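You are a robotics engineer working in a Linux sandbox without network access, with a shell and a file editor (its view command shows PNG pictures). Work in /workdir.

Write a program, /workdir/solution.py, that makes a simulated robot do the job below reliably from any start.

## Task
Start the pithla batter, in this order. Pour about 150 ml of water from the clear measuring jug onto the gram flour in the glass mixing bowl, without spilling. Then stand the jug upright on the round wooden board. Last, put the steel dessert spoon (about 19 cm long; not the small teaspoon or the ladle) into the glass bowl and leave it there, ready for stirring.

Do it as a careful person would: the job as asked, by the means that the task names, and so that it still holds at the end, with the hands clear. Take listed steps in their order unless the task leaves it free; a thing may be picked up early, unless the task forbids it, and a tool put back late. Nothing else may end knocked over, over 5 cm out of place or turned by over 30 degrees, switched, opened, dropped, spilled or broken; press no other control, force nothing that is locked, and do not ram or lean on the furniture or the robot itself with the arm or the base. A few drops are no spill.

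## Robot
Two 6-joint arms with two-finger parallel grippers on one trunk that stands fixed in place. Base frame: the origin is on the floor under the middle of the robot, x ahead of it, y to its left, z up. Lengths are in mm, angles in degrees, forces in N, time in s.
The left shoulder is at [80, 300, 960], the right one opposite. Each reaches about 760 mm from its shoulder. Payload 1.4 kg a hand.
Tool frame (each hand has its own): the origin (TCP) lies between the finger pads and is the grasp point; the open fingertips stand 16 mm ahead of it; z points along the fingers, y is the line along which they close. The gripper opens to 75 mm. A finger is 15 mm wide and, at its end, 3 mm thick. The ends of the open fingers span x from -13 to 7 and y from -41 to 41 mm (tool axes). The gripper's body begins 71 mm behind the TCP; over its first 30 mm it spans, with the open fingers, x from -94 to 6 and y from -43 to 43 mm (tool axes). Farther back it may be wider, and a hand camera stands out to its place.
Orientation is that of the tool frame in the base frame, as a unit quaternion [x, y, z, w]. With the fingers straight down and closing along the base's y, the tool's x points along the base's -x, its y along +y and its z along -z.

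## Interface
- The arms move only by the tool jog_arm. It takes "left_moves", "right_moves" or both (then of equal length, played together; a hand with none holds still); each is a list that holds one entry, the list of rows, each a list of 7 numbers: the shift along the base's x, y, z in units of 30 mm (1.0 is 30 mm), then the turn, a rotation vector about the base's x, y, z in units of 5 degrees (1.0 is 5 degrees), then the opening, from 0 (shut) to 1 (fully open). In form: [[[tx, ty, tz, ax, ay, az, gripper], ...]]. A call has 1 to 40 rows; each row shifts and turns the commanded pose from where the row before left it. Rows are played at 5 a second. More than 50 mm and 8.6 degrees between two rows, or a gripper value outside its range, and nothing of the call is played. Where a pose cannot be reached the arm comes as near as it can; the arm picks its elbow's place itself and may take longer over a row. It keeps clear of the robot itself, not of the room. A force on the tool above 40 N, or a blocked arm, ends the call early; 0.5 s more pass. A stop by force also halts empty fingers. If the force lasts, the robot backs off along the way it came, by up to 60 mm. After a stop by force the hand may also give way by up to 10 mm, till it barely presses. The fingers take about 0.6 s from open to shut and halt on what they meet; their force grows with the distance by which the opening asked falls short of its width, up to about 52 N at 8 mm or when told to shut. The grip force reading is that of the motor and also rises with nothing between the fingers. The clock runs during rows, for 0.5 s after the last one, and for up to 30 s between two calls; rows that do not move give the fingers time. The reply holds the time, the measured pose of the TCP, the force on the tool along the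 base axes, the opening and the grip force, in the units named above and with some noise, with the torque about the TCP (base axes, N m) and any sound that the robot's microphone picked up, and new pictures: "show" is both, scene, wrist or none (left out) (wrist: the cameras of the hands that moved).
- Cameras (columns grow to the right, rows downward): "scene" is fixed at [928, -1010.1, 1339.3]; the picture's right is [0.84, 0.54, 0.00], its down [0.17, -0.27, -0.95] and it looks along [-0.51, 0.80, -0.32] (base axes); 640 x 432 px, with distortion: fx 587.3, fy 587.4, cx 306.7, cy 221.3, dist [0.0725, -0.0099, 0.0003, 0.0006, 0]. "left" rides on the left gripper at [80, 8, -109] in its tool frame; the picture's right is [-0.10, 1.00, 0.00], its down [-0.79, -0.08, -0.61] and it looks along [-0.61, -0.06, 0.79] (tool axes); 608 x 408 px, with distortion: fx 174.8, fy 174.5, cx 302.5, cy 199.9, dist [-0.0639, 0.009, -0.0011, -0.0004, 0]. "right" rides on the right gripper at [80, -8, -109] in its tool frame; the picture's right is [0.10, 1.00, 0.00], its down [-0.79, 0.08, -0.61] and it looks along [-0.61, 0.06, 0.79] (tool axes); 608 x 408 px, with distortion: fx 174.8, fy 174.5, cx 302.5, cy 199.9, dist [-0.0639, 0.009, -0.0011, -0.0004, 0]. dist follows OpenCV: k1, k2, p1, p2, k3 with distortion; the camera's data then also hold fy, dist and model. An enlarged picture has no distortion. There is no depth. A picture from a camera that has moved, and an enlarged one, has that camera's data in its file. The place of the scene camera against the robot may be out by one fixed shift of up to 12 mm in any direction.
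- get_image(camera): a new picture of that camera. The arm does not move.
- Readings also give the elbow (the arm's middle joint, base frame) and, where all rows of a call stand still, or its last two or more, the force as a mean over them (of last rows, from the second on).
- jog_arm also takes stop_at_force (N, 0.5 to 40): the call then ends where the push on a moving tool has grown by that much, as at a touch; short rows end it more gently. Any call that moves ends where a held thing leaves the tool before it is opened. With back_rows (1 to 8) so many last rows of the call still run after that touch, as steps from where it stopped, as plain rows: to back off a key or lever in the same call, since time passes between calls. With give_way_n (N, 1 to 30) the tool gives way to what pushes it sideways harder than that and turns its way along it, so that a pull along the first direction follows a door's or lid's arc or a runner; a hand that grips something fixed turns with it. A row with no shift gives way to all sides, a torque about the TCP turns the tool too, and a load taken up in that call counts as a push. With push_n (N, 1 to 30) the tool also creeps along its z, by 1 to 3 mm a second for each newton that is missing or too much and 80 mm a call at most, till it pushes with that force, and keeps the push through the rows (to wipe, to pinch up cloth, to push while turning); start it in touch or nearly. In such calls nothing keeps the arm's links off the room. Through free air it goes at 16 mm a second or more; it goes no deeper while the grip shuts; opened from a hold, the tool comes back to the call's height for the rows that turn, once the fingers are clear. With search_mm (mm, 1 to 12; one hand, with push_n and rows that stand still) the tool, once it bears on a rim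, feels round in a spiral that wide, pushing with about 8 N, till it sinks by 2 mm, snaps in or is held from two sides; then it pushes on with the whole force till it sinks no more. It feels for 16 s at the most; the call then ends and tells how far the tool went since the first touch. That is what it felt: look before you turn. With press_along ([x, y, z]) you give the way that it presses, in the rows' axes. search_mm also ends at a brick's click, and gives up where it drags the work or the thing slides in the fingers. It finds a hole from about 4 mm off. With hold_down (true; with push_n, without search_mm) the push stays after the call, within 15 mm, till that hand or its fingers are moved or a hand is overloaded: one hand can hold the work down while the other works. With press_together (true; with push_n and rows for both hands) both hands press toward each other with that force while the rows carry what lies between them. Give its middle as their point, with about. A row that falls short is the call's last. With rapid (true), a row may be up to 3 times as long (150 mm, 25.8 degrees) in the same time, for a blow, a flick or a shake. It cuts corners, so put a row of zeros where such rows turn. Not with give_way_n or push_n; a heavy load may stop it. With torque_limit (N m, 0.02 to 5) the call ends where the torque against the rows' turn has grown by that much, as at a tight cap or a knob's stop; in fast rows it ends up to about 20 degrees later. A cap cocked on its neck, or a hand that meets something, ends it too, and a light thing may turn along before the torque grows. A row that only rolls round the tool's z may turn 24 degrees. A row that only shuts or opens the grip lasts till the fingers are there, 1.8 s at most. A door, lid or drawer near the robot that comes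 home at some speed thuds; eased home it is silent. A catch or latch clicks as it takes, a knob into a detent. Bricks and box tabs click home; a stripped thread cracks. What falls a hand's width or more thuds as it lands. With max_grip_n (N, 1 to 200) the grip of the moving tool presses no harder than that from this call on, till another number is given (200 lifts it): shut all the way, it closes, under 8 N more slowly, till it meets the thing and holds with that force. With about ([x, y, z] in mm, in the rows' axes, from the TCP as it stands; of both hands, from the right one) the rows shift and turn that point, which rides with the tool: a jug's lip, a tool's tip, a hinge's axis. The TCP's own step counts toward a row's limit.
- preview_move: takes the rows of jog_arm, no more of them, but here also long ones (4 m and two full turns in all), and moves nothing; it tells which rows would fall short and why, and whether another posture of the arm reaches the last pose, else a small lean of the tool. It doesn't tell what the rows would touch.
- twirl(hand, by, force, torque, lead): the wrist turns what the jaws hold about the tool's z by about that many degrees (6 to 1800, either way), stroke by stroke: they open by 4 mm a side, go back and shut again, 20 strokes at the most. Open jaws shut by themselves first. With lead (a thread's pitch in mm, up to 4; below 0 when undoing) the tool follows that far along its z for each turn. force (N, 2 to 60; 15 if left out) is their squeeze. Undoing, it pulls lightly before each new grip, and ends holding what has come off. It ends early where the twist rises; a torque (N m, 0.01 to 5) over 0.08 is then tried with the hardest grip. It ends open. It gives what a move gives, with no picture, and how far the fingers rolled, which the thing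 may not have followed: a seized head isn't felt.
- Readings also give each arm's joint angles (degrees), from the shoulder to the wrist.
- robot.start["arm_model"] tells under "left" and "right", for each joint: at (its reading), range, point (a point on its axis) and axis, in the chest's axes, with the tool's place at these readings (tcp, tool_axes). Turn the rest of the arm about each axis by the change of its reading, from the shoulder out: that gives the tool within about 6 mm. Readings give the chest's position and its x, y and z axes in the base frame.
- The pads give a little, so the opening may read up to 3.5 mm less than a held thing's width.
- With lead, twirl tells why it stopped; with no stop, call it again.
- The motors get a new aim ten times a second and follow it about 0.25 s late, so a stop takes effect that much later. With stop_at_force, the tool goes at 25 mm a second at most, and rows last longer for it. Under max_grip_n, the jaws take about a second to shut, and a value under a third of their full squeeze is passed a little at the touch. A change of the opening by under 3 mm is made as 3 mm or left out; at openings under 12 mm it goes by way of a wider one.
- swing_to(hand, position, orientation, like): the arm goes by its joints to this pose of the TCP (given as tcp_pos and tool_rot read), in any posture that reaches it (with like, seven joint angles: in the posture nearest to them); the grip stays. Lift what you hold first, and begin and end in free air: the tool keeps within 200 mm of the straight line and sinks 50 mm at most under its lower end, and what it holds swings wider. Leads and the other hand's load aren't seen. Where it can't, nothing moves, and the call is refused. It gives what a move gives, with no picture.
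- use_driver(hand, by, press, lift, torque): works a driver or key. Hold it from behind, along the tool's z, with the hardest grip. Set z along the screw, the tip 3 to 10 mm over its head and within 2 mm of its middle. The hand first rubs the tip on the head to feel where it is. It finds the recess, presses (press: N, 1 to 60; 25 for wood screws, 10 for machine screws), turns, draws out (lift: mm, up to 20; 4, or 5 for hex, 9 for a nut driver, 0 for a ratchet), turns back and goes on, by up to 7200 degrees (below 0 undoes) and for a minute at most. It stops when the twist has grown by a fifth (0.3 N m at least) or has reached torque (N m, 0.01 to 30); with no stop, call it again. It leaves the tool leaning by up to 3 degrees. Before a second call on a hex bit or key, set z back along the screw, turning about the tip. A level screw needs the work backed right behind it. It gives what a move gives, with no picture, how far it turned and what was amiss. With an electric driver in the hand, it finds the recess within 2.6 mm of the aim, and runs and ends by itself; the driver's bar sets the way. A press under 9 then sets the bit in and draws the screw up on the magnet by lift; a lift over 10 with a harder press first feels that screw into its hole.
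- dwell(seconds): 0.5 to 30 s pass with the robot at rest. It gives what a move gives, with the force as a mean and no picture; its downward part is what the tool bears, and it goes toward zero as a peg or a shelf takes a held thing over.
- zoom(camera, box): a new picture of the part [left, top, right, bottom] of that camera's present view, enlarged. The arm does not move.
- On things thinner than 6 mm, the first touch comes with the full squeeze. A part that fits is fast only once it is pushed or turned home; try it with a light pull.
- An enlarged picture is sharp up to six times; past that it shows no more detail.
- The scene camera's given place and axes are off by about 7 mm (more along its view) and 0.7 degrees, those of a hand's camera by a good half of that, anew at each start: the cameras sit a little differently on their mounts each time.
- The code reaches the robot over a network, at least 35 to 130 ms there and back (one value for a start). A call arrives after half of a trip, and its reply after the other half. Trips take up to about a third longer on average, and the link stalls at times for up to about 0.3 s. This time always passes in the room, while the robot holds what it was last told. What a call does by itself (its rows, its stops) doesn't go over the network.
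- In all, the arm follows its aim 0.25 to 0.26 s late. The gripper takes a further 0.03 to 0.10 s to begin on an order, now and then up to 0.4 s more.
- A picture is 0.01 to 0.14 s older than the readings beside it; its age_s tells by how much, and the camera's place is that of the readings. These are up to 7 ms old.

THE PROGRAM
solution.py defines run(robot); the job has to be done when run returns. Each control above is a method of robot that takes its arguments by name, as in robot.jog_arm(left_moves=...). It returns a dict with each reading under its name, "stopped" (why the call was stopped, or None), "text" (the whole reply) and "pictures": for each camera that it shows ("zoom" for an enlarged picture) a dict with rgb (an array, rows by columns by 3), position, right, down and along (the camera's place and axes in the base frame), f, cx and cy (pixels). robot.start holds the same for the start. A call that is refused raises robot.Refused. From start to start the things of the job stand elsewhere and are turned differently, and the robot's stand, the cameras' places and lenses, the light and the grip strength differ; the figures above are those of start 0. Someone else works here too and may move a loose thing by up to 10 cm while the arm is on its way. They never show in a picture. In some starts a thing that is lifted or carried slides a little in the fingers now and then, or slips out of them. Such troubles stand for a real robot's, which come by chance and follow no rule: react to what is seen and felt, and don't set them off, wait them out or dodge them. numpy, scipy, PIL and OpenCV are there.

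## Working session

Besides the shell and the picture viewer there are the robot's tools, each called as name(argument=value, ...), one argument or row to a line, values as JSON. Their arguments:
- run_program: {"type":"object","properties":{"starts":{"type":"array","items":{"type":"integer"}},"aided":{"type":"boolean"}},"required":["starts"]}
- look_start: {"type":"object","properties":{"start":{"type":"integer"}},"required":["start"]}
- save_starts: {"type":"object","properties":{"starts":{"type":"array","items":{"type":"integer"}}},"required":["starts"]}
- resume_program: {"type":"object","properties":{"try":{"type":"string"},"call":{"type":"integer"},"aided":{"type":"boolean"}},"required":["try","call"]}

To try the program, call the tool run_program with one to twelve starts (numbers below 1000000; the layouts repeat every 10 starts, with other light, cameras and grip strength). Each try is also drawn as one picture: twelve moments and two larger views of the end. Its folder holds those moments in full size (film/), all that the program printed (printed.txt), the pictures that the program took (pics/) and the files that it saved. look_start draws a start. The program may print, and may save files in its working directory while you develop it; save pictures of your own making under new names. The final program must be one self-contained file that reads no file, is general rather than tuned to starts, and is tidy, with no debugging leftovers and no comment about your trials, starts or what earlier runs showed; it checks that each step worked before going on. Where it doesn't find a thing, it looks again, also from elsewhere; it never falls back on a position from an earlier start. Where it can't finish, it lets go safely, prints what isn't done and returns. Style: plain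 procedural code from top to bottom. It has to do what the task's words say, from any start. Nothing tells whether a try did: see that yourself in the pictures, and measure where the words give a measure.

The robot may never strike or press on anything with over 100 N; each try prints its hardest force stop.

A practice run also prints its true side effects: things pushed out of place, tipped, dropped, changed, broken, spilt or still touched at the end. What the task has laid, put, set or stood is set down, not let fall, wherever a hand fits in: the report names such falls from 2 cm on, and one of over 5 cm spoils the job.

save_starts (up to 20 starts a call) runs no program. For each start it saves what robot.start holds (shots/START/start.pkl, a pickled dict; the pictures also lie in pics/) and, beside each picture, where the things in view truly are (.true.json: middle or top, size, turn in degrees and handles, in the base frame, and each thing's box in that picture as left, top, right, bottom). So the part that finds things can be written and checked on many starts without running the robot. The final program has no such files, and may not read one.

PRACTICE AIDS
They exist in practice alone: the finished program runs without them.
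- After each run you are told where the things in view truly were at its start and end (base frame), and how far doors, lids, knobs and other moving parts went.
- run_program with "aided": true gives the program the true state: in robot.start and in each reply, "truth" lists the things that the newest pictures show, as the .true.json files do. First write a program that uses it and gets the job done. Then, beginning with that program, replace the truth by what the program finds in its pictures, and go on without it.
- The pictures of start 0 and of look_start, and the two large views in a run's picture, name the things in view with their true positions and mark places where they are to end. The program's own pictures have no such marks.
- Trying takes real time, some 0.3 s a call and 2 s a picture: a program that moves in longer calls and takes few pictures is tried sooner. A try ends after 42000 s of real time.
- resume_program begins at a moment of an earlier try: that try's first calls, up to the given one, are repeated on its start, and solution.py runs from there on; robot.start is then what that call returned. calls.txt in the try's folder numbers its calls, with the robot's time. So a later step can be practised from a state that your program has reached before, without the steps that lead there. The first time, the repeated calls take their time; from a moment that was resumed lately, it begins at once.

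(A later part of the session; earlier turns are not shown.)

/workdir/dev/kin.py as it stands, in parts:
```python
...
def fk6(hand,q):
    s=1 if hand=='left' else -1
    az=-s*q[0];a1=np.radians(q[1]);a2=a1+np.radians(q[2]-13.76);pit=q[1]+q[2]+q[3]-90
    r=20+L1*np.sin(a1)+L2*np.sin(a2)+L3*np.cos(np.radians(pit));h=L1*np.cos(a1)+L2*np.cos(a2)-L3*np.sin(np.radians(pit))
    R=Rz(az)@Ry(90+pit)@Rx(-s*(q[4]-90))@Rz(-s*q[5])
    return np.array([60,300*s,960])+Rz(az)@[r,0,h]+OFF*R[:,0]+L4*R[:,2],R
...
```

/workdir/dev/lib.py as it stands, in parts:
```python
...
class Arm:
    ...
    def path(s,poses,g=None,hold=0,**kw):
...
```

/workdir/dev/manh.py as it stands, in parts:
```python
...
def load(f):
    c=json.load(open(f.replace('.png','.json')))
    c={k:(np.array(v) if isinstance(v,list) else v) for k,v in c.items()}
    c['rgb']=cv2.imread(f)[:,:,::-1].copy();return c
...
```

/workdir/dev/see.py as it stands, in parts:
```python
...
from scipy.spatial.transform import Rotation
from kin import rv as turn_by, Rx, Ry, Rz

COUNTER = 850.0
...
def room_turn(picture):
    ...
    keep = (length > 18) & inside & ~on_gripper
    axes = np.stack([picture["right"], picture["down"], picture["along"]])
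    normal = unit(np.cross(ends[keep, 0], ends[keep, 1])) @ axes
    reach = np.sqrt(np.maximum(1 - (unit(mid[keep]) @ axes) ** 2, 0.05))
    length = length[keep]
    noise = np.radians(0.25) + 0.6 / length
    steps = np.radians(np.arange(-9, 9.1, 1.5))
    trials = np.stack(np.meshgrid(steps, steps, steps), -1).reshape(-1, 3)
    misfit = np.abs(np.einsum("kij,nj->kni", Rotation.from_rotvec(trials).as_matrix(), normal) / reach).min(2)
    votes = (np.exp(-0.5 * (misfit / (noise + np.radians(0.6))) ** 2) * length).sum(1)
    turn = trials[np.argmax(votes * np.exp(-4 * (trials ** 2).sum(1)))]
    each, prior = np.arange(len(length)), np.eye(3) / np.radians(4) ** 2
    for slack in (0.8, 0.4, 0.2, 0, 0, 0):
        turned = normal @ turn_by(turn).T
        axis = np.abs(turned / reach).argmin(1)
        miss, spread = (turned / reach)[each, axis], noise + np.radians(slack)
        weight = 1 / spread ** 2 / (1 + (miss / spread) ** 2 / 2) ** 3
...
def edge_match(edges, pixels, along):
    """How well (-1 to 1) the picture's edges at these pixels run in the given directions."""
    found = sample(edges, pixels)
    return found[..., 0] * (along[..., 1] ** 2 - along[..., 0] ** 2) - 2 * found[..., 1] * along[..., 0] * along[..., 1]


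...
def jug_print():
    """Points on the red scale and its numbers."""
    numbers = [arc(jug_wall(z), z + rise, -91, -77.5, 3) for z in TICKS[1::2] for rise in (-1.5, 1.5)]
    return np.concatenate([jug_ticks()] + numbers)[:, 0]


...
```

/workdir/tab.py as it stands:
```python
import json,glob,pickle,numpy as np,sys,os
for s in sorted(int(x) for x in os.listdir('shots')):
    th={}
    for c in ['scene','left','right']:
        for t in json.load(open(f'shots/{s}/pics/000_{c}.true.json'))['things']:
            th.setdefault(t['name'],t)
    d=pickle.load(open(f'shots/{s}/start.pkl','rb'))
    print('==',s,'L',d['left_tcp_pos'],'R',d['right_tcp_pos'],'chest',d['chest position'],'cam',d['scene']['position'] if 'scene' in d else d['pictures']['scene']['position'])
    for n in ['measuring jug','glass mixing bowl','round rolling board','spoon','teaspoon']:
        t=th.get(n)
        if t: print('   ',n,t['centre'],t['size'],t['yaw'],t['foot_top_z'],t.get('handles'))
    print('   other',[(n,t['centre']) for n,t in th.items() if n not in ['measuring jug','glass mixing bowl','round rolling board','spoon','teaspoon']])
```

View /workdir/pics/m.png

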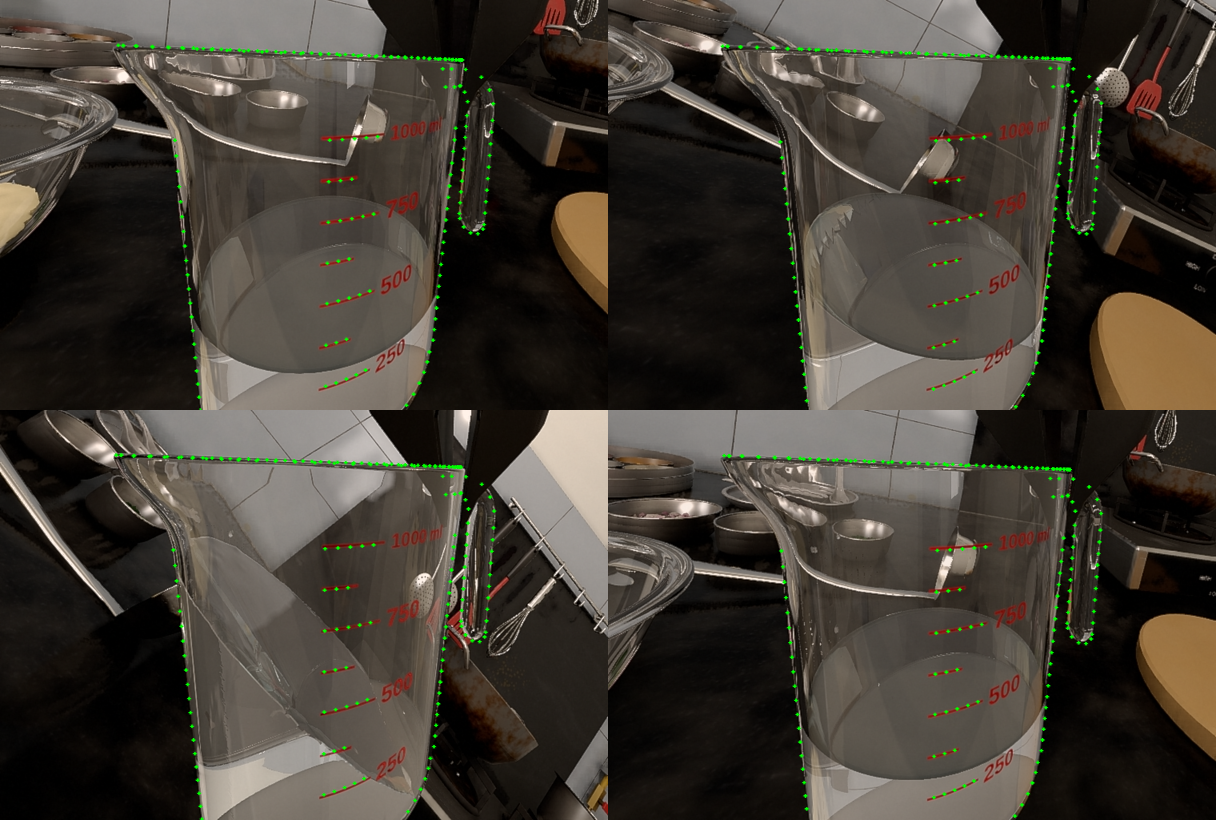

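```bash
cd /workdir; python3 tab.py | grep == | cut -c1-130 | head -12; python3 - <<'E'
import pickle,numpy as np,os
from scipy.spatial.transform import Rotation as R
for s in range(0,7):
    d=pickle.load(open(f'shots/{s}/start.pkl','rb'))
    for h in ('left','right'):
        c=d['pictures'][h];Q=R.from_quat(d[h+'_tool_rot']).as_matrix()
        print(s,h,((c['position']-d[h+'_tcp_pos'])@Q).round(1),(c['along']@Q).round(2),c['f'],c['cx'],c['rgb'].shape,c['dist'])
E
```

```text
== 0 L [397.9, 299.1, 885.3] R [306.6, -301.6, 884.6] chest [0.0, -0.0, 959.9] cam [  928.  -1010.1  1339.3]
== 1 L [397.0, 299.9, 885.1] R [396.8, -302.7, 884.3] chest [0.0, -0.1, 959.9] cam [1067.2 1133.1 1575.3]
== 2 L [307.1, 299.9, 886.2] R [394.4, -298.3, 885.3] chest [-0.0, -0.1, 959.9] cam [ 509.8 1380.3 1307.1]
== 3 L [305.1, 302.1, 884.2] R [306.4, -300.5, 884.4] chest [-0.1, 0.0, 960.0] cam [ 844.9 1356.7 1313.3]
== 4 L [399.1, 303.2, 884.1] R [397.7, -299.9, 884.2] chest [-0.0, -0.0, 960.0] cam [-579.2 1218.6 1433.4]
== 5 L [375.5, 405.3, 886.8] R [307.3, -299.0, 884.2] chest [0.0, 0.1, 960.0] cam [-618.2 1438.8 1592.7]
== 6 L [395.4, 299.2, 888.4] R [399.2, -297.5, 884.2] chest [0.2, 0.0, 959.9] cam [ 782.3  878.9 1269.9]
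== 8 L [397.5, 300.2, 884.8] R [306.4, -299.8, 884.0] chest [0.1, -0.0, 960.0] cam [ 604.7  775.4 1310.5]
== 9 L [306.8, 300.1, 884.8] R [305.1, -300.3, 884.3] chest [0.0, -0.2, 959.9] cam [ 871.9  883.5 1436.7]
== 10 L [398.1, 302.7, 885.7] R [306.4, -302.5, 884.7] chest [0.1, -0.1, 959.8] cam [  674.5 -1055.   1484. ]
== 11 L [396.9, 301.1, 884.9] R [396.9, -297.9, 884.6] chest [-0.1, 0.1, 960.1] cam [ 657.   946.5 1360.8]
== 12 L [307.0, 300.0, 886.4] R [394.2, -303.0, 885.2] chest [0.0, -0.1, 960.0] cam [ 775.5 -935.  1391.9]
0 left [  80.3    8.5 -109.6] [-0.61 -0.06  0.79] 174.8 302.5 (408, 608, 3) [-0.0639  0.009  -0.0011 -0.0004  0.    ]
0 right [  81.5   -7.8 -109.8] [-0.61  0.06  0.79] 174.8 302.5 (408, 608, 3) [-0.0639  0.009  -0.0011 -0.0004  0.    ]
1 left [  80.7    7.8 -109.5] [-0.61 -0.06  0.79] 174.8 302.5 (408, 608, 3) [-0.0639  0.009  -0.0011 -0.0004  0.    ]
1 right [  81.4   -8.2 -110. ] [-0.61  0.06  0.79] 174.8 302.5 (408, 608, 3) [-0.0639  0.009  -0.0011 -0.0004  0.    ]
2 left [  80.6    8.5 -109.6] [-0.61 -0.06  0.79] 174.8 302.5 (408, 608, 3) [-0.0639  0.009  -0.0011 -0.0004  0.    ]
2 right [  81.7   -7.7 -109.9] [-0.61  0.06  0.79] 174.8 302.5 (408, 608, 3) [-0.0639  0.009  -0.0011 -0.0004  0.    ]
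3 left [  80.5    7.5 -109.4] [-0.61 -0.06  0.79] 174.8 302.5 (408, 608, 3) [-0.0639  0.009  -0.0011 -0.0004  0.    ]
3 right [  79.7   -9.7 -109.9] [-0.61  0.06  0.79] 174.8 302.5 (408, 608, 3) [-0.0639  0.009  -0.0011 -0.0004  0.    ]
4 left [  80.1    7.3 -109.5] [-0.61 -0.06  0.79] 174.8 302.5 (408, 608, 3) [-0.0639  0.009  -0.0011 -0.0004  0.    ]
4 right [  78.6   -8.8 -109.9] [-0.61  0.06  0.79] 174.8 302.5 (408, 608, 3) [-0.0639  0.009  -0.0011 -0.0004  0.    ]
5 left [  80.5    8.2 -109.5] [-0.61 -0.06  0.79] 174.8 302.5 (408, 608, 3) [-0.0639  0.009  -0.0011 -0.0004  0.    ]
5 right [  81.3   -7.7 -109.6] [-0.61  0.06  0.79] 174.8 302.5 (408, 608, 3) [-0.0639  0.009  -0.0011 -0.0004  0.    ]
6 left [  80.5    8.3 -109.3] [-0.61 -0.06  0.79] 174.8 302.5 (408, 608, 3) [-0.0639  0.009  -0.0011 -0.0004  0.    ]
6 right [  78.6   -7.3 -106.4] [-0.61  0.06  0.79] 174.8 302.5 (408, 608, 3) [-0.0639  0.009  -0.0011 -0.0004  0.    ]
```

```bash
cd /workdir/dev; python3 - <<'E'
import re
s=open('see.py').read()
s=s.replace("from kin import rv as turn_by, Rx, Ry, Rz\n","")
open('see_old.py','w').write(open('see.py').read())
E
cat > p0_base.py <<'E'
import cv2
import numpy as np
from scipy.spatial.transform import Rotation

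UP = np.array([0.0, 0.0, 1.0])
COUNTER = 850.0
JUG_RIM, JUG_FLOOR = 144.0, 3.9
BOWL_RIM, BOWL_RADIUS = 80.0, 92.0
BOARD_TOP, BOARD_RADIUS = 22.0, 115.0
YAWS = np.arange(0, 360, 4.0)
TICKS = (20.2, 36.0, 51.1, 65.9, 79.7, 93.2, 106.2, 119.0)
UPPER_ARM, FOREARM, WRIST, HAND, HAND_OFFSET, ELBOW_ZERO = 264.0, 252.2, 73.8, 166.6, 43.2, 13.76
JOINT_LOW = np.array([-148, -88, 2, -88, 2, -118.0])
JOINT_HIGH = np.array([173, 118, 175, 88, 178, 118.0])


# Geometry. A pose is a 4 x 4 matrix, or an array of them.

def unit(v):
    return v / np.linalg.norm(v, axis=-1, keepdims=True)


def shift(offset):
    offset = np.asarray(offset, float)
    pose = np.tile(np.eye(4), offset.shape[:-1] + (1, 1))
    pose[..., :3, 3] = offset
    return pose


def turn(vector):
    """The rotation by a rotation vector in degrees."""
    vector = np.asarray(vector, float)
    pose = np.tile(np.eye(4), vector.shape[:-1] + (1, 1))
    pose[..., :3, :3] = Rotation.from_rotvec(np.radians(vector).reshape(-1, 3)).as_matrix().reshape(vector.shape + (3,))
    return pose


def about(axis, degrees):
    return turn(np.multiply.outer(degrees, np.eye(3)["xyz".index(axis)]))


def place_of(pose):
    return pose[..., :3, 3]


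def carry_points(pose, points):
    return np.asarray(points, float) @ pose[:3, :3].T + place_of(pose)


def azimuth(vector):
    return np.degrees(np.arctan2(vector[..., 1], vector[..., 0]))


def heading(degrees):
    return about("z", degrees)[..., :3, 0]


def pointing(bearing, pitch):
    """The attitude of a hand whose fingers point toward a bearing, pitched below the horizontal."""
    return about("z", bearing) @ about("y", 90.0 + pitch)


def difference(start, end):
    """The shift and the rotation vector in degrees that lead from one pose to another."""
    return place_of(end) - place_of(start), np.degrees(Rotation.from_matrix(end[:3, :3] @ start[:3, :3].T).as_rotvec())


def stepped(pose, offset, rotation):
    return shift(place_of(pose) + offset) @ turn(rotation) @ shift(-place_of(pose)) @ pose


def straight(start, end, step=25.0, step_turn=5.0):
    offset, rotation = difference(start, end)
    count = int(max(np.linalg.norm(offset) / step, np.linalg.norm(rotation) / step_turn)) + 1
    share = np.arange(1, count + 1)[:, None] / count
    return stepped(start, share * offset, share * rotation)


def joints_for(arm, pose):
    """The joint angles for a pose of the hand, and how many degrees they keep from a limit (below 0: out of reach)."""
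    sign, fingers = arm["sign"], pose[..., :3, 2]
    wrist = place_of(pose) - HAND_OFFSET * pose[..., :3, 0] - HAND * fingers - arm["shoulder"]
    bearing = azimuth(wrist)
    ahead, normal = heading(bearing), heading(bearing + 90)
    pitch = np.arctan2(-fingers[..., 2], (fingers * ahead).sum(-1))
    out, up = np.hypot(wrist[..., 0], wrist[..., 1]) - 20 - WRIST * np.cos(pitch), wrist[..., 2] + WRIST * np.sin(pitch)
    stretch = (out ** 2 + up ** 2 - UPPER_ARM ** 2 - FOREARM ** 2) / (2 * UPPER_ARM * FOREARM)
    bend = np.arccos(np.clip(stretch, -1, 1))
    lean = np.arctan2(out, up) - np.arctan2(FOREARM * np.sin(bend), UPPER_ARM + FOREARM * np.cos(bend))
    unrolled = np.cross(normal, np.cos(pitch)[..., None] * ahead - np.sin(pitch)[..., None] * UP)
    roll = np.arctan2((pose[..., :3, 0] * np.cross(fingers, unrolled)).sum(-1), (pose[..., :3, 0] * unrolled).sum(-1))
    sideways = np.arcsin(np.clip((fingers * normal).sum(-1), -1, 1))
    joints = np.degrees(np.stack([-sign * np.radians(bearing), lean, bend, pitch - lean - bend, sign * sideways, -sign * roll], -1))
    joints += [0, 0, ELBOW_ZERO, 90 - ELBOW_ZERO, 90, 0]
    room = np.minimum(joints - JOINT_LOW, JOINT_HIGH - joints).min(-1)
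    return joints, np.minimum(room, np.where(stretch < 1, 0.5 * np.degrees(bend), 100 * (1 - stretch)))


def pose_for(arm, joints):
    sign, (swing, lean, elbow, wrist, sideways, roll) = arm["sign"], np.moveaxis(joints, -1, 0)
    return (shift(arm["shoulder"]) @ about("z", -sign * swing) @ shift([20, 0, 0]) @ about("y", lean) @ shift([0, 0, UPPER_ARM])
            @ about("y", elbow - ELBOW_ZERO) @ shift([0, 0, FOREARM]) @ about("y", wrist + ELBOW_ZERO) @ shift([0, 0, WRIST])
            @ about("x", -sign * (sideways - 90)) @ about("z", -sign * roll) @ shift([HAND_OFFSET, 0, HAND]))
E
cat > t_kin.py <<'E'
from p0_base import *
import kin
for side,s in (('left',1),('right',-1)):
    arm=dict(sign=s,shoulder=np.array([60,300*s,960.]))
    q=np.array([[10,20,80,30,120,40.],[-30,50,60,-20,60,-70]])
    P=pose_for(arm,q);print(joints_for(arm,P),np.abs(P[1][:3,3]-kin.fk6(side,q[1])[0]).max(),np.abs(P[1][:3,:3]-kin.fk6(side,q[1])[1]).max(),joints_for(arm,P[0]))
print(straight(P[0],P[1])[-1]-P[1])
E
python3 t_kin.py
```

```text
(array([[ 10.,  20.,  80.,  30., 120.,  40.],
       [-30.,  50.,  60., -20.,  60., -70.]]), array([33.12, 23.12])) 1.1368683772161603e-13 3.0607983597418737e-16 (array([ 10.,  20.,  80.,  30., 120.,  40.]), np.float64(33.12))
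(array([[ 10.,  20.,  80.,  30., 120.,  40.],
       [-30.,  50.,  60., -20.,  60., -70.]]), array([33.12, 23.12])) 1.1368683772161603e-13 3.0607983597418737e-16 (array([ 10.,  20.,  80.,  30., 120.,  40.]), np.float64(33.12))
[[ 1.81059397e-16 -1.10395850e-16  3.33066907e-16  0.00000000e+00]
 [-2.22044605e-16 -5.55111512e-17  2.01640060e-16  1.13686838e-13]
 [ 1.11022302e-16 -3.33066907e-16  4.30327699e-17  0.00000000e+00]
 [ 0.00000000e+00  0.00000000e+00  0.00000000e+00  0.00000000e+00]]
```

```bash
cd /workdir/dev; cat > feas2.py <<'E'
from p0_base import *
arms={h:dict(sign=s,shoulder=np.array([60,300*s,960.])) for h,s in (('left',1),('right',-1))}
TIP=np.array([-71,0,144.])
def grasp(th,way=1,pitch=40): return shift(57*heading(th)+131*UP)@pointing(th+93*way,pitch)@about('z',2.5*way)
def pour(bowl,f,t,before,z): return shift([bowl[0],bowl[1],z])@about('z',f+180)@shift([before,0,0])@about('y',-t)@shift(-TIP)
B={0:(466,46),1:(570,201),2:(494,151),3:(481,271),4:(455,92),5:(453,234),6:(570,99),8:(493,-66),9:(456,169)}
F=np.arange(20,200,10.)
for name,G in (('-40',grasp(-40)),('-40p33',grasp(-40,1,33)),('-70',grasp(-70)),('+45',grasp(45))):
  print(name)
  for k,b in B.items():
    out=[]
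    for h,a in arms.items():
        m=np.min([joints_for(a,pour(b,F,t,be,z)@G)[1] for t,be,z in ((0,40,1110),(30,35,1075),(52,30,1020),(65,25,995),(76,25,985))],0)
        ok=F[m>8]
        out.append('%s best %3.0f at %3.0f ok %s'%(h,m.max(),F[m.argmax()],(ok.min(),ok.max()) if len(ok) else None))
    print(' ',k,*[o.replace('np.float64','') for o in out],sep=' | ')
E
python3 feas2.py
```

```text
-40
  | 0 | left best  14 at  90 ok ((80.0), (90.0)) | right best  11 at 140 ok ((140.0), (140.0))
  | 1 | left best  12 at 100 ok ((90.0), (100.0)) | right best -81 at 120 ok None
  | 2 | left best  14 at 110 ok ((90.0), (110.0)) | right best -18 at 120 ok None
  | 3 | left best  13 at 130 ok ((110.0), (140.0)) | right best -77 at 130 ok None
  | 4 | left best  13 at 100 ok ((90.0), (110.0)) | right best  11 at 140 ok ((140.0), (140.0))
  | 5 | left best  13 at 120 ok ((110.0), (140.0)) | right best -43 at 130 ok None
  | 6 | left best  10 at  80 ok ((80.0), (80.0)) | right best -32 at 110 ok None
  | 8 | left best   9 at  50 ok ((50.0), (50.0)) | right best  12 at 140 ok ((140.0), (150.0))
  | 9 | left best  13 at 120 ok ((100.0), (120.0)) | right best -10 at 120 ok None
-40p33
  | 0 | left best   7 at 100 ok None | right best  10 at 160 ok ((150.0), (160.0))
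  | 1 | left best   9 at 110 ok ((110.0), (110.0)) | right best -59 at 120 ok None
  | 2 | left best   5 at 110 ok None | right best   2 at 120 ok None
  | 3 | left best   4 at 130 ok None | right best -55 at 130 ok None
  | 4 | left best   5 at 100 ok None | right best   9 at 150 ok ((150.0), (150.0))
  | 5 | left best   3 at 120 ok None | right best -22 at 130 ok None
  | 6 | left best  10 at  90 ok ((90.0), (90.0)) | right best -12 at 110 ok None
  | 8 | left best   9 at  70 ok ((60.0), (70.0)) | right best   8 at 160 ok None
  | 9 | left best   4 at 110 ok None | right best   6 at 140 ok None
-70
  | 0 | left best -14 at 130 ok None | right best -14 at 170 ok None
  | 1 | left best -14 at 130 ok None | right best -127 at 140 ok None
  | 2 | left best -17 at 150 ok None | right best -57 at 150 ok None
  | 3 | left best -22 at 160 ok None | right best -122 at 150 ok None
  | 4 | left best -19 at 140 ok None | right best -17 at 160 ok None
  | 5 | left best -24 at 150 ok None | right best -85 at 150 ok None
  | 6 | left best -15 at 100 ok None | right best -73 at 140 ok None
  | 8 | left best -19 at  70 ok None | right best -14 at 180 ok None
  | 9 | left best -22 at 140 ok None | right best -48 at 150 ok None
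+45
  | 0 | left best -13 at  40 ok None | right best -50 at 110 ok None
  | 1 | left best -37 at  60 ok None | right best -192 at 120 ok None
  | 2 | left best  -7 at  50 ok None | right best -114 at 120 ok None
  | 3 | left best   8 at  70 ok None | right best -185 at 130 ok None
  | 4 | left best  -0 at  40 ok None | right best -64 at 120 ok None
  | 5 | left best  13 at  60 ok ((60.0), (60.0)) | right best -145 at 130 ok None
  | 6 | left best -57 at  50 ok None | right best -137 at 110 ok None
  | 8 | left best -73 at  30 ok None | right best -20 at 100 ok None
  | 9 | left best   8 at  50 ok ((50.0), (50.0)) | right best -111 at 120 ok None
```

```bash
cd /workdir/dev; cat > feas3.py <<'E'
exec(open('feas2.py').read().split('for name,G')[0])
np.set_printoptions(precision=0,suppress=True,linewidth=170)
G=grasp(-40)
for k,h,f in ((0,'right',140),(0,'right',120),(0,'left',90),(3,'left',120),(6,'left',80),(2,'right',130)):
    print(k,h,f)
    for t,be,z in ((0,40,1110),(30,35,1075),(52,30,1020),(65,25,995),(76,25,985)):
        P=pour(B[k],f,t,be,z)@G;q,m=joints_for(arms[h],P);print('   ',t,place_of(P),q,'%.0f'%m)
F=np.arange(-180,180,5.)
for name,G in (('-33',grasp(-33)),('-40',grasp(-40)),('-40p48',grasp(-40,1,48)),('m40',grasp(40,-1))):
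  print(name)
  for k,b in B.items():
    out=[]
    for h,a in arms.items():
        m=np.min([joints_for(a,pour(b,F,t,be,z)@G)[1] for t,be,z in ((45,30,1035),(52,30,1020),(65,25,995),(72,25,985))],0)
        ok=F[m>8]
        out.append('%s best %3.0f at %3.0f ok %s'%(h,m.max(),F[m.argmax()],(ok.min(),ok.max()) if len(ok) else None))
    print(' ',k,*[o.replace('np.float64','') for o in out],sep=' | ')
E
python3 feas3.py
```

```text
0 right 140
    0 [ 561.  -81. 1097.] [ 26.  33.  47.  51. 100.  11.] 17
    30 [ 550.  -73. 1121.] [ 35.  19.  78.  16. 123. -10.] 32
    52 [ 527.  -53. 1102.] [ 43.  17. 103. -27. 135. -35.] 43
    65 [ 508.  -37. 1093.] [ 47.  21. 111. -55. 138. -54.] 33
    76 [ 493.  -24. 1093.] [ 49.  28. 114. -77. 137. -71.] 11
0 right 120
    0 [ 512. -106. 1097.] [ 30.  22.  62.  53. 118.  28.] 24
    30 [ 505.  -94. 1121.] [ 41.  19.  74.  32. 145.   7.] 30
    52 [ 490.  -68. 1102.] [ 48.  20.  97. -22. 160. -31.] 18
    65 [ 477.  -46. 1093.] [ 52.  30. 103. -71. 162. -71.] 16
    76 [ 467.  -29. 1093.] [ 54.  40.  99. -98. 157. -98.] -10
0 left 90
    0 [ 429. -109. 1097.] [ 51.  35.  44.  52. 100.   6.] 15
    30 [ 429.  -95. 1121.] [44. 12. 87. 10. 84. 20.] 37
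    52 [ 429.  -65. 1102.] [ 37.   6. 116. -30.  75.  36.] 51
    65 [ 429.  -39. 1093.] [ 33.   8. 128. -55.  71.  47.] 33
    76 [ 429.  -19. 1093.] [ 30.  13. 133. -74.  71.  58.] 14
3 left 120
    0 [ 527.  119. 1097.] [ 25.  20.  66.  46. 104.   9.] 26
    30 [ 520.  131. 1121.] [ 18.   1. 100.   8.  88.  22.] 43
    52 [ 505.  157. 1102.] [ 11.  -6. 128. -30.  78.  36.] 47
    65 [ 492.  179. 1093.] [  6.  -4. 140. -55.  74.  47.] 33
    76 [ 482.  196. 1093.] [  3.   1. 147. -76.  74.  57.] 12
6 left 80
    0 [ 507.  -47. 1097.] [ 36.  41.  33.  56.  82. -10.] 10
    30 [ 509.  -33. 1121.] [27. 23. 73. 17. 59. 11.] 29
    52 [ 515.   -4. 1102.] [ 20.  20.  99. -26.  48.  35.] 42
    65 [ 519.   21. 1093.] [ 16.  24. 108. -54.  45.  53.] 34
    76 [ 523.   41. 1093.] [ 13.  29. 111. -74.  46.  69.] 14
2 right 130
    0 [ 565.    9. 1097.] [ 37.  53.  14.  69. 115.  26.] -23
    30 [ 556.   20. 1121.] [ 45.  50.  24.  46. 141.   2.] 5
    52 [ 537.   43. 1102.] [ 51.  40.  67. -13. 154. -33.] 24
    65 [ 521.   62. 1093.] [ 55.  46.  74. -50. 155. -63.] 23
    76 [ 508.   77. 1093.] [ 57.  54.  71. -73. 152. -86.] 15
-33
  | 0 | left best  31 at 105 ok ((50.0), (165.0)) | right best  34 at 175 ok ((-180.0), (175.0))
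  | 1 | left best  33 at 135 ok ((65.0), (175.0)) | right best -31 at 145 ok None
  | 2 | left best  30 at 115 ok ((65.0), (175.0)) | right best  23 at 145 ok ((-180.0), (175.0))
  | 3 | left best  30 at 130 ok ((-180.0), (175.0)) | right best -27 at 155 ok None
  | 4 | left best  30 at 105 ok ((55.0), (165.0)) | right best  34 at 165 ok ((-180.0), (175.0))
  | 5 | left best  30 at 130 ok ((80.0), (175.0)) | right best  10 at 155 ok ((145.0), (160.0))
  | 6 | left best  35 at 105 ok ((55.0), (155.0)) | right best  17 at 135 ok ((115.0), (160.0))
  | 8 | left best  34 at  65 ok ((35.0), (125.0)) | right best  31 at 170 ok ((-180.0), (175.0))
  | 9 | left best  30 at 115 ok ((70.0), (170.0)) | right best  26 at 150 ok ((-180.0), (175.0))
-40
  | 0 | left best  22 at 110 ok ((65.0), (155.0)) | right best  26 at -165 ok ((-180.0), (175.0))
  | 1 | left best  24 at 140 ok ((-180.0), (175.0)) | right best -25 at 145 ok None
  | 2 | left best  21 at 120 ok ((80.0), (165.0)) | right best  25 at 150 ok ((-180.0), (175.0))
  | 3 | left best  20 at 130 ok ((95.0), (175.0)) | right best -21 at 155 ok None
  | 4 | left best  20 at 110 ok ((70.0), (155.0)) | right best  28 at -165 ok ((-180.0), (175.0))
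  | 5 | left best  20 at 125 ok ((95.0), (165.0)) | right best  14 at 155 ok ((140.0), (175.0))
  | 6 | left best  27 at 135 ok ((65.0), (160.0)) | right best  20 at 140 ok ((115.0), (175.0))
  | 8 | left best  29 at 105 ok ((45.0), (135.0)) | right best  22 at 170 ok ((-180.0), (175.0))
  | 9 | left best  20 at 115 ok ((85.0), (160.0)) | right best  28 at 155 ok ((-180.0), (175.0))
-40p48
  | 0 | left best  32 at 120 ok ((55.0), (170.0)) | right best  34 at 165 ok ((-180.0), (175.0))
  | 1 | left best  34 at 130 ok ((-180.0), (175.0)) | right best -49 at 155 ok None
  | 2 | left best  32 at 125 ok ((-180.0), (175.0)) | right best  16 at 155 ok ((-180.0), (175.0))
  | 3 | left best  31 at 135 ok ((-180.0), (175.0)) | right best -45 at 160 ok None
  | 4 | left best  31 at 115 ok ((65.0), (175.0)) | right best  32 at 155 ok ((-180.0), (175.0))
  | 5 | left best  31 at 140 ok ((-180.0), (175.0)) | right best -11 at 160 ok None
  | 6 | left best  33 at  90 ok ((60.0), (155.0)) | right best   1 at 145 ok None
  | 8 | left best  30 at  70 ok ((40.0), (130.0)) | right best  33 at -175 ok ((-180.0), (175.0))
  | 9 | left best  31 at 120 ok ((-180.0), (175.0)) | right best  19 at 160 ok ((-180.0), (175.0))
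m40
  | 0 | left best  22 at -175 ok ((-180.0), (175.0)) | right best  26 at -115 ok ((-150.0), (-50.0))
  | 1 | left best  24 at -160 ok ((-180.0), (175.0)) | right best -25 at -60 ok None
  | 2 | left best  21 at -160 ok ((-180.0), (175.0)) | right best  25 at -55 ok ((-100.0), (-30.0))
  | 3 | left best  20 at -140 ok ((-180.0), (175.0)) | right best -21 at -50 ok None
  | 4 | left best  20 at -165 ok ((-180.0), (175.0)) | right best  28 at -105 ok ((-135.0), (-40.0))
  | 5 | left best  20 at -145 ok ((-180.0), (175.0)) | right best  14 at -50 ok ((-70.0), (-30.0))
  | 6 | left best  27 at -180 ok ((-180.0), (175.0)) | right best  20 at -65 ok ((-95.0), (-40.0))
  | 8 | left best  29 at 175 ok ((-180.0), (175.0)) | right best  22 at -115 ok ((-165.0), (-65.0))
  | 9 | left best  20 at -155 ok ((-180.0), (175.0)) | right best  28 at -55 ok ((-105.0), (-30.0))
```

```bash
cd /workdir/dev; cat > p1_see.py <<'E'


# Pictures.

def room_turn(picture):
    """The rotation vector in radians that makes the straight edges in a wide picture level, square and plumb, and its weight matrix."""
    focal, middle = 260.0, np.array([550.0, 360.0])
    lens = np.array([[picture["f"], 0, picture["cx"]], [0, picture["fy"], picture["cy"]], [0, 0, 1]])
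    flat = np.array([[focal, 0, middle[0]], [0, focal, middle[1]], [0, 0, 1]])
    map_x, map_y = cv2.initUndistortRectifyMap(lens, np.array(picture["dist"], float), None, flat, (1100, 720), cv2.CV_32FC1)
    grey = cv2.cvtColor(np.ascontiguousarray(picture["rgb"]), cv2.COLOR_RGB2GRAY).astype(np.float32)
    grey = np.clip(255 * (grey / max(np.percentile(grey, 98), 1)) ** 0.7, 0, 255).astype(np.uint8)
    level = cv2.remap(grey, map_x, map_y, cv2.INTER_CUBIC, borderMode=cv2.BORDER_REPLICATE)
    lines = cv2.createLineSegmentDetector(cv2.LSD_REFINE_STD, 0.8, 0.6, 1.0).detect(level)[0]
    if lines is None:
        return np.zeros(3), np.zeros((3, 3))
    ends = np.concatenate([(lines.reshape(-1, 2, 2) - middle) / focal, np.ones((len(lines), 2, 1))], 2)
    mid = ends.mean(1)
    length = focal * np.linalg.norm(ends[:, 0] - ends[:, 1], axis=1)
    col, row = (mid[:, :2] * focal + middle).astype(int).clip(0, [1099, 719]).T
    height, width = grey.shape
    inside = (np.abs(map_x[row, col] - width / 2) < width / 2 - 4) & (np.abs(map_y[row, col] - height / 2) < height / 2 - 4)
    on_gripper = (mid[:, 1] > -0.25) & (np.abs(mid[:, 0] - 0.03) < np.minimum(0.95, 0.67 + mid[:, 1]))
    keep = (length > 18) & inside & ~on_gripper
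    axes = np.stack([picture["right"], picture["down"], picture["along"]])
    normal = unit(np.cross(ends[keep, 0], ends[keep, 1])) @ axes
    reach = np.sqrt(np.maximum(1 - (unit(mid[keep]) @ axes) ** 2, 0.05))
    length = length[keep]
    noise = np.radians(0.25) + 0.6 / length
    steps = np.radians(np.arange(-9, 9.1, 1.5))
    trials = np.stack(np.meshgrid(steps, steps, steps), -1).reshape(-1, 3)
    misfit = np.abs(np.einsum("kij,nj->kni", Rotation.from_rotvec(trials).as_matrix(), normal) / reach).min(2)
    votes = (np.exp(-0.5 * (misfit / (noise + np.radians(0.6))) ** 2) * length).sum(1)
    rotation = trials[np.argmax(votes * np.exp(-4 * (trials ** 2).sum(1)))]
    each, prior = np.arange(len(length)), np.eye(3) / np.radians(4) ** 2
    for slack in (0.8, 0.4, 0.2, 0, 0, 0):
        turned = normal @ Rotation.from_rotvec(rotation).as_matrix().T
        axis = np.abs(turned / reach).argmin(1)
        miss, spread = (turned / reach)[each, axis], noise + np.radians(slack)
        weight = 1 / spread ** 2 / (1 + (miss / spread) ** 2 / 2) ** 3
        slope = np.cross(turned, np.eye(3)[axis]) / reach[each, axis][:, None]
        sureness = slope.T @ (slope * weight[:, None])
        rotation = rotation - np.linalg.solve(sureness + prior, slope.T @ (weight * miss) + prior @ rotation)
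    return rotation, sureness


def make_view(picture, camera):
    """A picture with its camera's true pose, and the directions of its edges as doubled-angle vectors."""
    image = np.sqrt(cv2.GaussianBlur(picture["rgb"].astype(np.float32), (0, 0), 1.0) + 8)
    gx, gy = cv2.Sobel(image, cv2.CV_32F, 1, 0), cv2.Sobel(image, cv2.CV_32F, 0, 1)
    energy = (gx * gx + gy * gy).sum(2)
    edges = np.dstack([(gx * gx - gy * gy).sum(2), (2 * gx * gy).sum(2)]) / (energy + 3 * np.percentile(energy, 40) + 0.3)[..., None]
    return {"rgb": picture["rgb"], "edges": edges.astype(np.float32), "eye": place_of(camera), "axes": camera[:3, :3], "f": picture["f"],
            "fy": picture.get("fy", picture["f"]), "cx": picture["cx"], "cy": picture["cy"], "dist": picture.get("dist")}


def project(view, points):
    local = (points - view["eye"]) @ view["axes"]
    depth = np.maximum(local[..., 2], 1e-3)
    x, y = np.clip(local[..., 0] / depth, -3, 3), np.clip(local[..., 1] / depth, -3, 3)
    if view["dist"] is not None:
        k1, k2, p1, p2, _ = view["dist"]
        r2 = x * x + y * y
        gain = 1 + k1 * r2 + k2 * r2 * r2
        x, y = x * gain + 2 * p1 * x * y + p2 * (r2 + 2 * x * x), y * gain + p1 * (r2 + 2 * y * y) + 2 * p2 * x * y
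    return np.stack([view["f"] * x + view["cx"], view["fy"] * y + view["cy"]], -1)


def pixels_per_mm(view, point):
    return view["f"] / max((point - view["eye"]) @ view["axes"][:, 2], 1.0)


def sample(image, pixels):
    flat = pixels.reshape(-1, 2).astype(np.float32)
    padded = np.concatenate([flat, np.zeros((-len(flat) % 1024, 2), np.float32)]).reshape(-1, 1024, 2)
    values = cv2.remap(image, padded, None, cv2.INTER_LINEAR)
    return values.reshape((-1,) + image.shape[2:])[:len(flat)].reshape(pixels.shape[:-1] + image.shape[2:])


def blurred(image, sigma):
    return cv2.GaussianBlur(image, (0, 0), sigma) if sigma > 0.3 else image


def edge_match(edges, pixels, along):
    """How well (-1 to 1) the picture's edges at these pixels run in the given directions."""
    found = sample(edges, pixels)
    return found[..., 0] * (along[..., 1] ** 2 - along[..., 0] ** 2) - 2 * found[..., 1] * along[..., 0] * along[..., 1]


def outline_match(view, points, tangents, edges=None):
    pixels = project(view, points)
    return edge_match(view["edges"] if edges is None else edges, pixels, unit(project(view, points + tangents) - pixels + 1e-9))


def place_outline(view, outline, pose):
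    shape = outline((view["eye"] - place_of(pose)) @ pose[:3, :3])
    return carry_points(pose, shape[:, 0]), shape[:, 1] @ pose[:3, :3].T


def fit_outline(view, outline, pose, freedom, widths):
    """Draws an outline at a pose onto the picture's edges, by ever narrower searches; gives the new pose and how well it matches.
    Freedom is how far it may shift (mm) and turn (degrees) on each axis."""
    spread, moved = np.array(freedom) + 1e-6, np.zeros(6)
    for width in widths:
        points, tangents = place_outline(view, outline, pose)
        centre = points.mean(0)
        pixels = project(view, points)
        along = unit(project(view, points + tangents) - pixels + 1e-9)
        normal = along[:, ::-1] * [-1, 1]
        pull = np.stack([((project(view, points + axis) - pixels) * normal).sum(1) for axis in np.eye(3)], 1)
        slope = np.concatenate([pull, np.radians(np.cross(points - centre, pull))], 1)
        sigma = max(width * pixels_per_mm(view, centre), 1.2)
        offsets = np.linspace(-3.5, 3.5, 43) * sigma
        profile = np.maximum(edge_match(view["edges"], pixels[:, None] + offsets[:, None] * normal[:, None], along[:, None]), 0) ** 3
        step = np.zeros(6)
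        for _ in range(6):
            support = profile * np.exp(-0.5 * ((offsets - (slope @ step)[:, None]) / sigma) ** 2)
            total = support.sum(1) + 1e-9
            weight = total / (total + 2.0) / sigma ** 2
            step = np.linalg.solve(slope.T @ (slope * weight[:, None]) + np.diag(spread ** -2),
                                   slope.T @ (weight * (support @ offsets) / total) - moved / spread ** 2)
        moved += step
        pose = shift(centre + step[:3]) @ turn(step[3:]) @ shift(-centre) @ pose
    return pose, outline_match(view, *place_outline(view, outline, pose)).mean()


# The shapes of the things, each in its own frame: points with their tangents, as seen from an eye.

def curve(points):
    return np.stack([points, unit(np.gradient(points, axis=-2))], -2)


def arc(radius, height, first=0.0, last=360.0, count=48):
    angle = np.radians(first + (last - first) * (np.arange(count) + 0.5) / count)
    return curve(np.stack(np.broadcast_arrays(radius * np.cos(angle), radius * np.sin(angle), height), -1))


def jug_wall(height):
    return 50.5 + 0.059 * height


def jug_body(eye, count):
    """The jug's two sides and the near half of its foot. The jug's x points to its handle."""
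    facing = azimuth(eye)
    half = np.degrees(np.arccos(min(jug_wall(eye[2]) / max(np.hypot(eye[0], eye[1]), 1), 0.95)))
    heights = np.linspace(6, 112, count)
    sides = [curve(np.outer(jug_wall(heights), heading(facing + side * half)) + np.outer(heights, UP)) for side in (-1, 1)]
    return np.concatenate(sides + [arc(49.5, 2.2, facing - half, facing + half, count + 4)])


def jug_rim():
    from_spout = np.abs(5 * np.arange(72) - 177.5)
    return arc(58.6 + 11.7 * np.exp(-(from_spout / 18.3) ** 2), JUG_RIM, count=72)


def jug_handle(eye):
    """The hook-shaped handle, a flat bar."""
    bend = [(64, 132.5), (71, 132.5), (79, 132.5), (86, 130), (92, 123.5), (95.7, 115.5)]
    spine = np.array([[x, 0, z] for x, z in bend + list(zip(np.linspace(95.7, 93, 10), np.linspace(105, 35, 10)))])
    along = unit(np.gradient(spine, axis=0))
    across = unit(np.cross(along, eye - spine))
    flat = np.cross(along, [0, 1, 0])
    wide, thick = 11.0 * across[:, 1:2], 5.5 * (across * flat).sum(1, keepdims=True)
    offset = (wide * [0, 11.0, 0] + 5.5 * thick * flat) / np.hypot(wide, thick)
    angle = np.radians(np.linspace(20, 160, 5))[:, None]
    end = spine[-1] + offset[-1] * np.cos(angle) - 10 * UP * np.sin(angle)
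    return np.concatenate([curve(spine + offset), curve(spine - offset), curve(end)])


def jug_ticks():
    return np.concatenate([arc(jug_wall(z), z, -111.5, -94 if k % 2 else -101.5, 5 if k % 2 else 3) for k, z in enumerate(TICKS)])


def jug_print():
    """Points on the red scale and its numbers."""
    numbers = [arc(jug_wall(z), z + rise, -91, -77.5, 3) for z in TICKS[1::2] for rise in (-1.5, 1.5)]
    return np.concatenate([jug_ticks()] + numbers)[:, 0]


def jug_round(eye):
    return np.concatenate([arc(58.6, JUG_RIM), jug_body(eye, 12)])


def jug_outline(eye):
    return np.concatenate([jug_rim(), jug_body(eye, 20), jug_handle(eye), jug_ticks()])


def water_line(level, up):
    """Where the water meets the wall if it stands at these levels on the jug's axis; up is the plumb line in the jug's frame."""
    slope = heading(3.75 * np.arange(96) + 1.875) @ up / up[2]
    height = (level[:, None] - 47.8 * slope) / (1 + 0.062 * slope)
    return arc(47.8 + 0.062 * height, height, count=96)
E
cat > p2_arm.py <<'E'


# The arms. Poses are true ones unless they are called read.

def new_arm(robot, side):
    sign = 1 if side == "left" else -1
    return {"robot": robot, "side": side, "sign": sign, "reply": robot.start, "opening": 1.0,
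            "shoulder": np.array(robot.start["chest position"]) + [60, 300 * sign, 0], "eye": np.array([80, 8 * sign, -109.0]),
            "slack": np.zeros(4), "doubt": 9.0 * np.eye(4)}


def reading(arm, name):
    return np.array(arm["reply"][arm["side"] + "_" + name], float)


def read_pose(arm):
    return shift(reading(arm, "tcp_pos")) @ turn(Rotation.from_quat(reading(arm, "tool_rot")).as_rotvec(degrees=True))


def slack_axes(arm, pose):
    """The four axes about which the joints' slack turns the hand away from its reading."""
    normal, fingers = heading(90 - arm["sign"] * joints_for(arm, pose)[0][..., 0]), pose[..., :3, 2]
    return np.stack(np.broadcast_arrays(UP, normal, unit(np.cross(normal, fingers)), fingers), -1)


def turn_about_eye(arm, pose, rotation):
    eye = place_of(pose @ shift(arm["eye"]))
    return shift(eye) @ turn(rotation) @ shift(-eye) @ pose


def hand_pose(arm):
    return turn_about_eye(arm, read_pose(arm), slack_axes(arm, read_pose(arm)) @ arm["slack"])


def as_read(arm, pose):
    """What the readings show when the hand is truly at this pose."""
    read = pose
    for _ in range(2):
        read = turn_about_eye(arm, pose, -slack_axes(arm, read) @ arm["slack"])
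    return read


def room_at(arm, pose):
    return joints_for(arm, as_read(arm, pose))[1]


def play(arm, read_poses, still=0, **options):
    """Plays rows from the present reading through these read poses, then rows that stand still. Gives why it stopped, or None."""
    way = [read_pose(arm)] + list(read_poses)
    steps = [difference(a, b) for a, b in zip(way, way[1:])] + [(np.zeros(3), np.zeros(3))] * still
    rows = [(offset / 30).tolist() + (rotation / 5).tolist() + [arm["opening"]] for offset, rotation in steps]
    for first in range(0, len(rows), 40):
        arm["reply"] = arm["robot"].jog_arm(**{arm["side"] + "_moves": [rows[first:first + 40]]}, **options)
        if arm["reply"]["stopped"]:
            break
    return arm["reply"]["stopped"]


def move(arm, pose, step=25.0, step_turn=5.0, **options):
    return play(arm, straight(read_pose(arm), as_read(arm, pose), step, step_turn), **options)


def swing(arm, pose, step=35.0, step_turn=7.0):
    """Goes to a pose by the joints, so that all of the way is in reach."""
    start, end = joints_for(arm, read_pose(arm))[0], joints_for(arm, as_read(arm, pose))[0]
    fine = pose_for(arm, start + np.linspace(0, 1, 21)[:, None] * (end - start))
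    count = int(20 * np.max([np.linalg.norm(difference(a, b), axis=1) / [step, step_turn] for a, b in zip(fine, fine[1:])])) + 1
    way = pose_for(arm, start + np.linspace(0, 1, count + 1)[:, None] * (end - start))
    return play(arm, way[1:])


def settle(arm, pose, near=3.0, near_turn=1.0, tries=6):
    """Corrects the soft arm's lag until the hand is at the pose."""
    for _ in range(tries):
        offset, rotation = difference(hand_pose(arm), pose)
        if np.linalg.norm(offset) < near and np.linalg.norm(rotation) < near_turn:
            break
        move(arm, pose, 10, 2.5)


def grip(arm, opening):
    arm["opening"] = opening
    play(arm, [], still=4)
    return float(reading(arm, "grip_width"))


def look(arm):
    """The hand camera's wide view. The straight lines of the room in it also renew the estimate of the joints' slack."""
    play(arm, [], still=1, show="wrist")
    picture = arm["reply"]["pictures"][arm["side"]]
    rotation, sureness = room_turn(picture)
    axes = slack_axes(arm, read_pose(arm))
    noise = np.linalg.inv(sureness * np.radians(1) ** 2 + 1e-3 * np.eye(3)) + 0.02 * np.eye(3)
    doubt = arm["doubt"] + 0.5 * np.eye(4)
    gain = doubt @ axes.T @ np.linalg.inv(axes @ doubt @ axes.T + noise)
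    arm["slack"] = arm["slack"] + gain @ (np.degrees(rotation) - axes @ arm["slack"])
    arm["doubt"] = doubt - gain @ axes @ doubt
    camera = shift(picture["position"]) @ turn(axes @ arm["slack"])
    camera[:3, :3] = camera[:3, :3] @ np.stack([picture["right"], picture["down"], picture["along"]], 1)
    return make_view(picture, camera)


def enlarge(arm, view, points):
    """An enlarged view of the part of the wide view that shows these points."""
    size, pixels = np.array(view["rgb"].shape[1::-1]), project(view, points)
    low, high = pixels.min(0).clip(0, size), pixels.max(0).clip(0, size)
    half = size / 2 * np.clip(((high - low + 12) / size).max(), 0.17, 1)
    middle = np.clip((low + high) / 2, half, size - half)
    box = np.concatenate([middle - half, middle + half]).round().astype(int).tolist()
    camera = shift(view["eye"])
    camera[:3, :3] = view["axes"]
    return make_view(arm["robot"].zoom(camera=arm["side"], box=box)["pictures"]["zoom"], camera)
E
cat > build.sh <<'E'
cd /workdir/dev; cat p0_base.py p1_see.py p2_arm.py $(ls p3_*.py p4_*.py 2>/dev/null) > main.py; python3 -c "import main"
E
cat > spy.py <<'E'
import numpy as np,pickle,os
from scipy.spatial.transform import Rotation as Rot
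np.set_printoptions(precision=1,suppress=True,linewidth=200)
def log(*a):
    with open('log.txt','a') as f: print(*a,file=f)
def start_no(): return int(os.getcwd().split('start')[-1])
class Spy:
    def __init__(s,robot):
        s.r=robot;s.start=robot.start;s.Refused=robot.Refused;s.n=0;s.calls=[];s.truth={};s.note(robot.start)
    def note(s,r):
        for t in r.get('truth') or []: s.truth[t['name']]=t
    def __getattr__(s,name):
        def call(**kw):
            r=getattr(s.r,name)(**kw);s.n+=1;s.note(r)
            s.calls.append((name,kw,{k:v for k,v in r.items() if k not in('pictures','text')}))
            extra=[l for l in r['text'].split('\n') if l and not l.startswith(('time','left','right','chest'))]
            if name=='jog_arm' and (r['stopped'] or extra): log('  call',s.n,'STOP',r['stopped'],extra)
            return r
        return call
    def save(s): pickle.dump(s.calls,open('calls.pkl','wb'))
E
sh build.sh; cat > ../solution.py <<'E'
import sys; sys.path.insert(0,'/workdir/dev')
from main import *
from spy import *
TIP=np.array([-71,0,144.])
def grasp(th,way=1,pitch=40): return shift(57*heading(th)+131*UP)@pointing(th+93*way,pitch)@about('z',2.5*way)
def pour(bowl,f,t,before,z): return shift([bowl[0],bowl[1],z])@about('z',f+180)@shift([before,0,0])@about('y',-t)@shift(-TIP)
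def run(robot):
    robot=Spy(robot)
    try: job(robot)
    finally: robot.save()
def job(robot):
    s=start_no();side,f={8:('right',150),1:('left',100),5:('left',120)}[s%10]
    R,L=new_arm(robot,'right'),new_arm(robot,'left')
    for a in (R,L):
        p=hand_pose(a);move(a,shift([290,p[1,3],1000])@pointing(0,90));swing(a,shift([250,400*a['sign'],1100])@pointing(10*a['sign'],60));look(a)
    a=R if side=='right' else L
    def J():
        t=robot.truth['measuring jug'];return shift(np.array(t['centre'])-13.5*heading(t['yaw'])-72*UP)@about('z',t['yaw'])
    G=grasp(-38);jug=J();back=shift(-55*place_of(pointing(55,60)@shift(UP)))
    a['opening']=0.45
    swing(a,shift(40*UP)@jug@back@G);look(a);move(a,jug@back@G);settle(a,jug@back@G)
    v=look(a);z=enlarge(a,v,place_outline(v,jug_outline,jug)[0]);jug=J()
    p,sc=fit_outline(z,jug_outline,jug,(10,10,8,.3,.3,5),(5,4,3,2,1.5,1,.7));log('fit',difference(jug,p),sc);jug=p
    move(a,jug@G,10);settle(a,jug@G,2);log('at',difference(hand_pose(a),jug@G))
    log('w',grip(a,0.0))
    st={'G':G}
    def held(tag):
        v=look(a);H=hand_pose(a);p=H@np.linalg.inv(st['G'])
        z=enlarge(a,v,place_outline(v,jug_outline,p)[0])
        p,sc=fit_outline(z,jug_outline,p,(6,6,6,4,4,4),(5,4,3,2,1.5,1,.7,.5,.5));st['G']=np.linalg.inv(p)@H
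        lv=np.arange(12,100,.25);w=water_line(lv,p[2,:3]);m=outline_match(z,carry_points(p,w[...,0,:]),w[...,1,:]@p[:3,:3].T).mean(1)
        t=robot.truth['measuring jug']
        log(robot.n,tag,'t %.1f'%a['reply']['time'],'sc %.2f'%sc,'tilt %.1f'%np.degrees(np.arccos(p[2,2])),t['tilt'],'dc',carry_points(p,[13.5,0,72])-t['centre'],'G',place_of(st['G']),difference(G,st['G'])[1],'slack',a['slack'],'level %.2f %.2f ml %.0f'%(lv[m.argmax()],m.max(),np.interp(lv[m.argmax()],(JUG_FLOOR,)+TICKS,125*np.arange(9))))
        return np.interp(lv[m.argmax()],(JUG_FLOOR,)+TICKS,125*np.arange(9))
    move(a,shift(45*UP)@jug@G,6);held('lift')
    bowl=robot.truth['glass mixing bowl']['centre']
    move(a,shift(115*UP)@jug@st['G'],10)
    def P(t): return pour(bowl,f,t,np.interp(t,[0,40,50],[110,40,28]),np.interp(t,[0,30,50,65,80],[1105,1070,1022,995,985]))@st['G']
    swing(a,P(0),15,3);settle(a,P(0));play(a,[],still=5);V=held('station')
    for top in ((52,57,62,67) if s<100 else (68,)):
        play(a,[as_read(a,P(t)) for t in np.arange(3,45.1,3)]);held('45');settle(a,P(45),4,1.5)
        play(a,[as_read(a,P(t)) for t in np.arange(45.5,top+.1,.5)])
        for k in range(3 if s<100 else 6):
            held('top%d'%top)
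            if k==0: robot.get_image(camera='scene')
            play(a,[],still=4)
        log('  err',difference(P(top),hand_pose(a)))
        play(a,[as_read(a,P(t)) for t in np.arange(top-3,-.1,-3)]+[as_read(a,P(0))]);play(a,[],still=5);held('upright')
    swing(a,shift(115*UP)@jug@st['G'],15,3);move(a,shift(20*UP)@jug@st['G'],10);settle(a,shift(20*UP)@jug@st['G']);move(a,shift(-5*UP)@jug@st['G'],3);held('down')
    grip(a,0.45);move(a,jug@back@G,10);robot.get_image(camera='scene')
E
```

```text
(no output)
```

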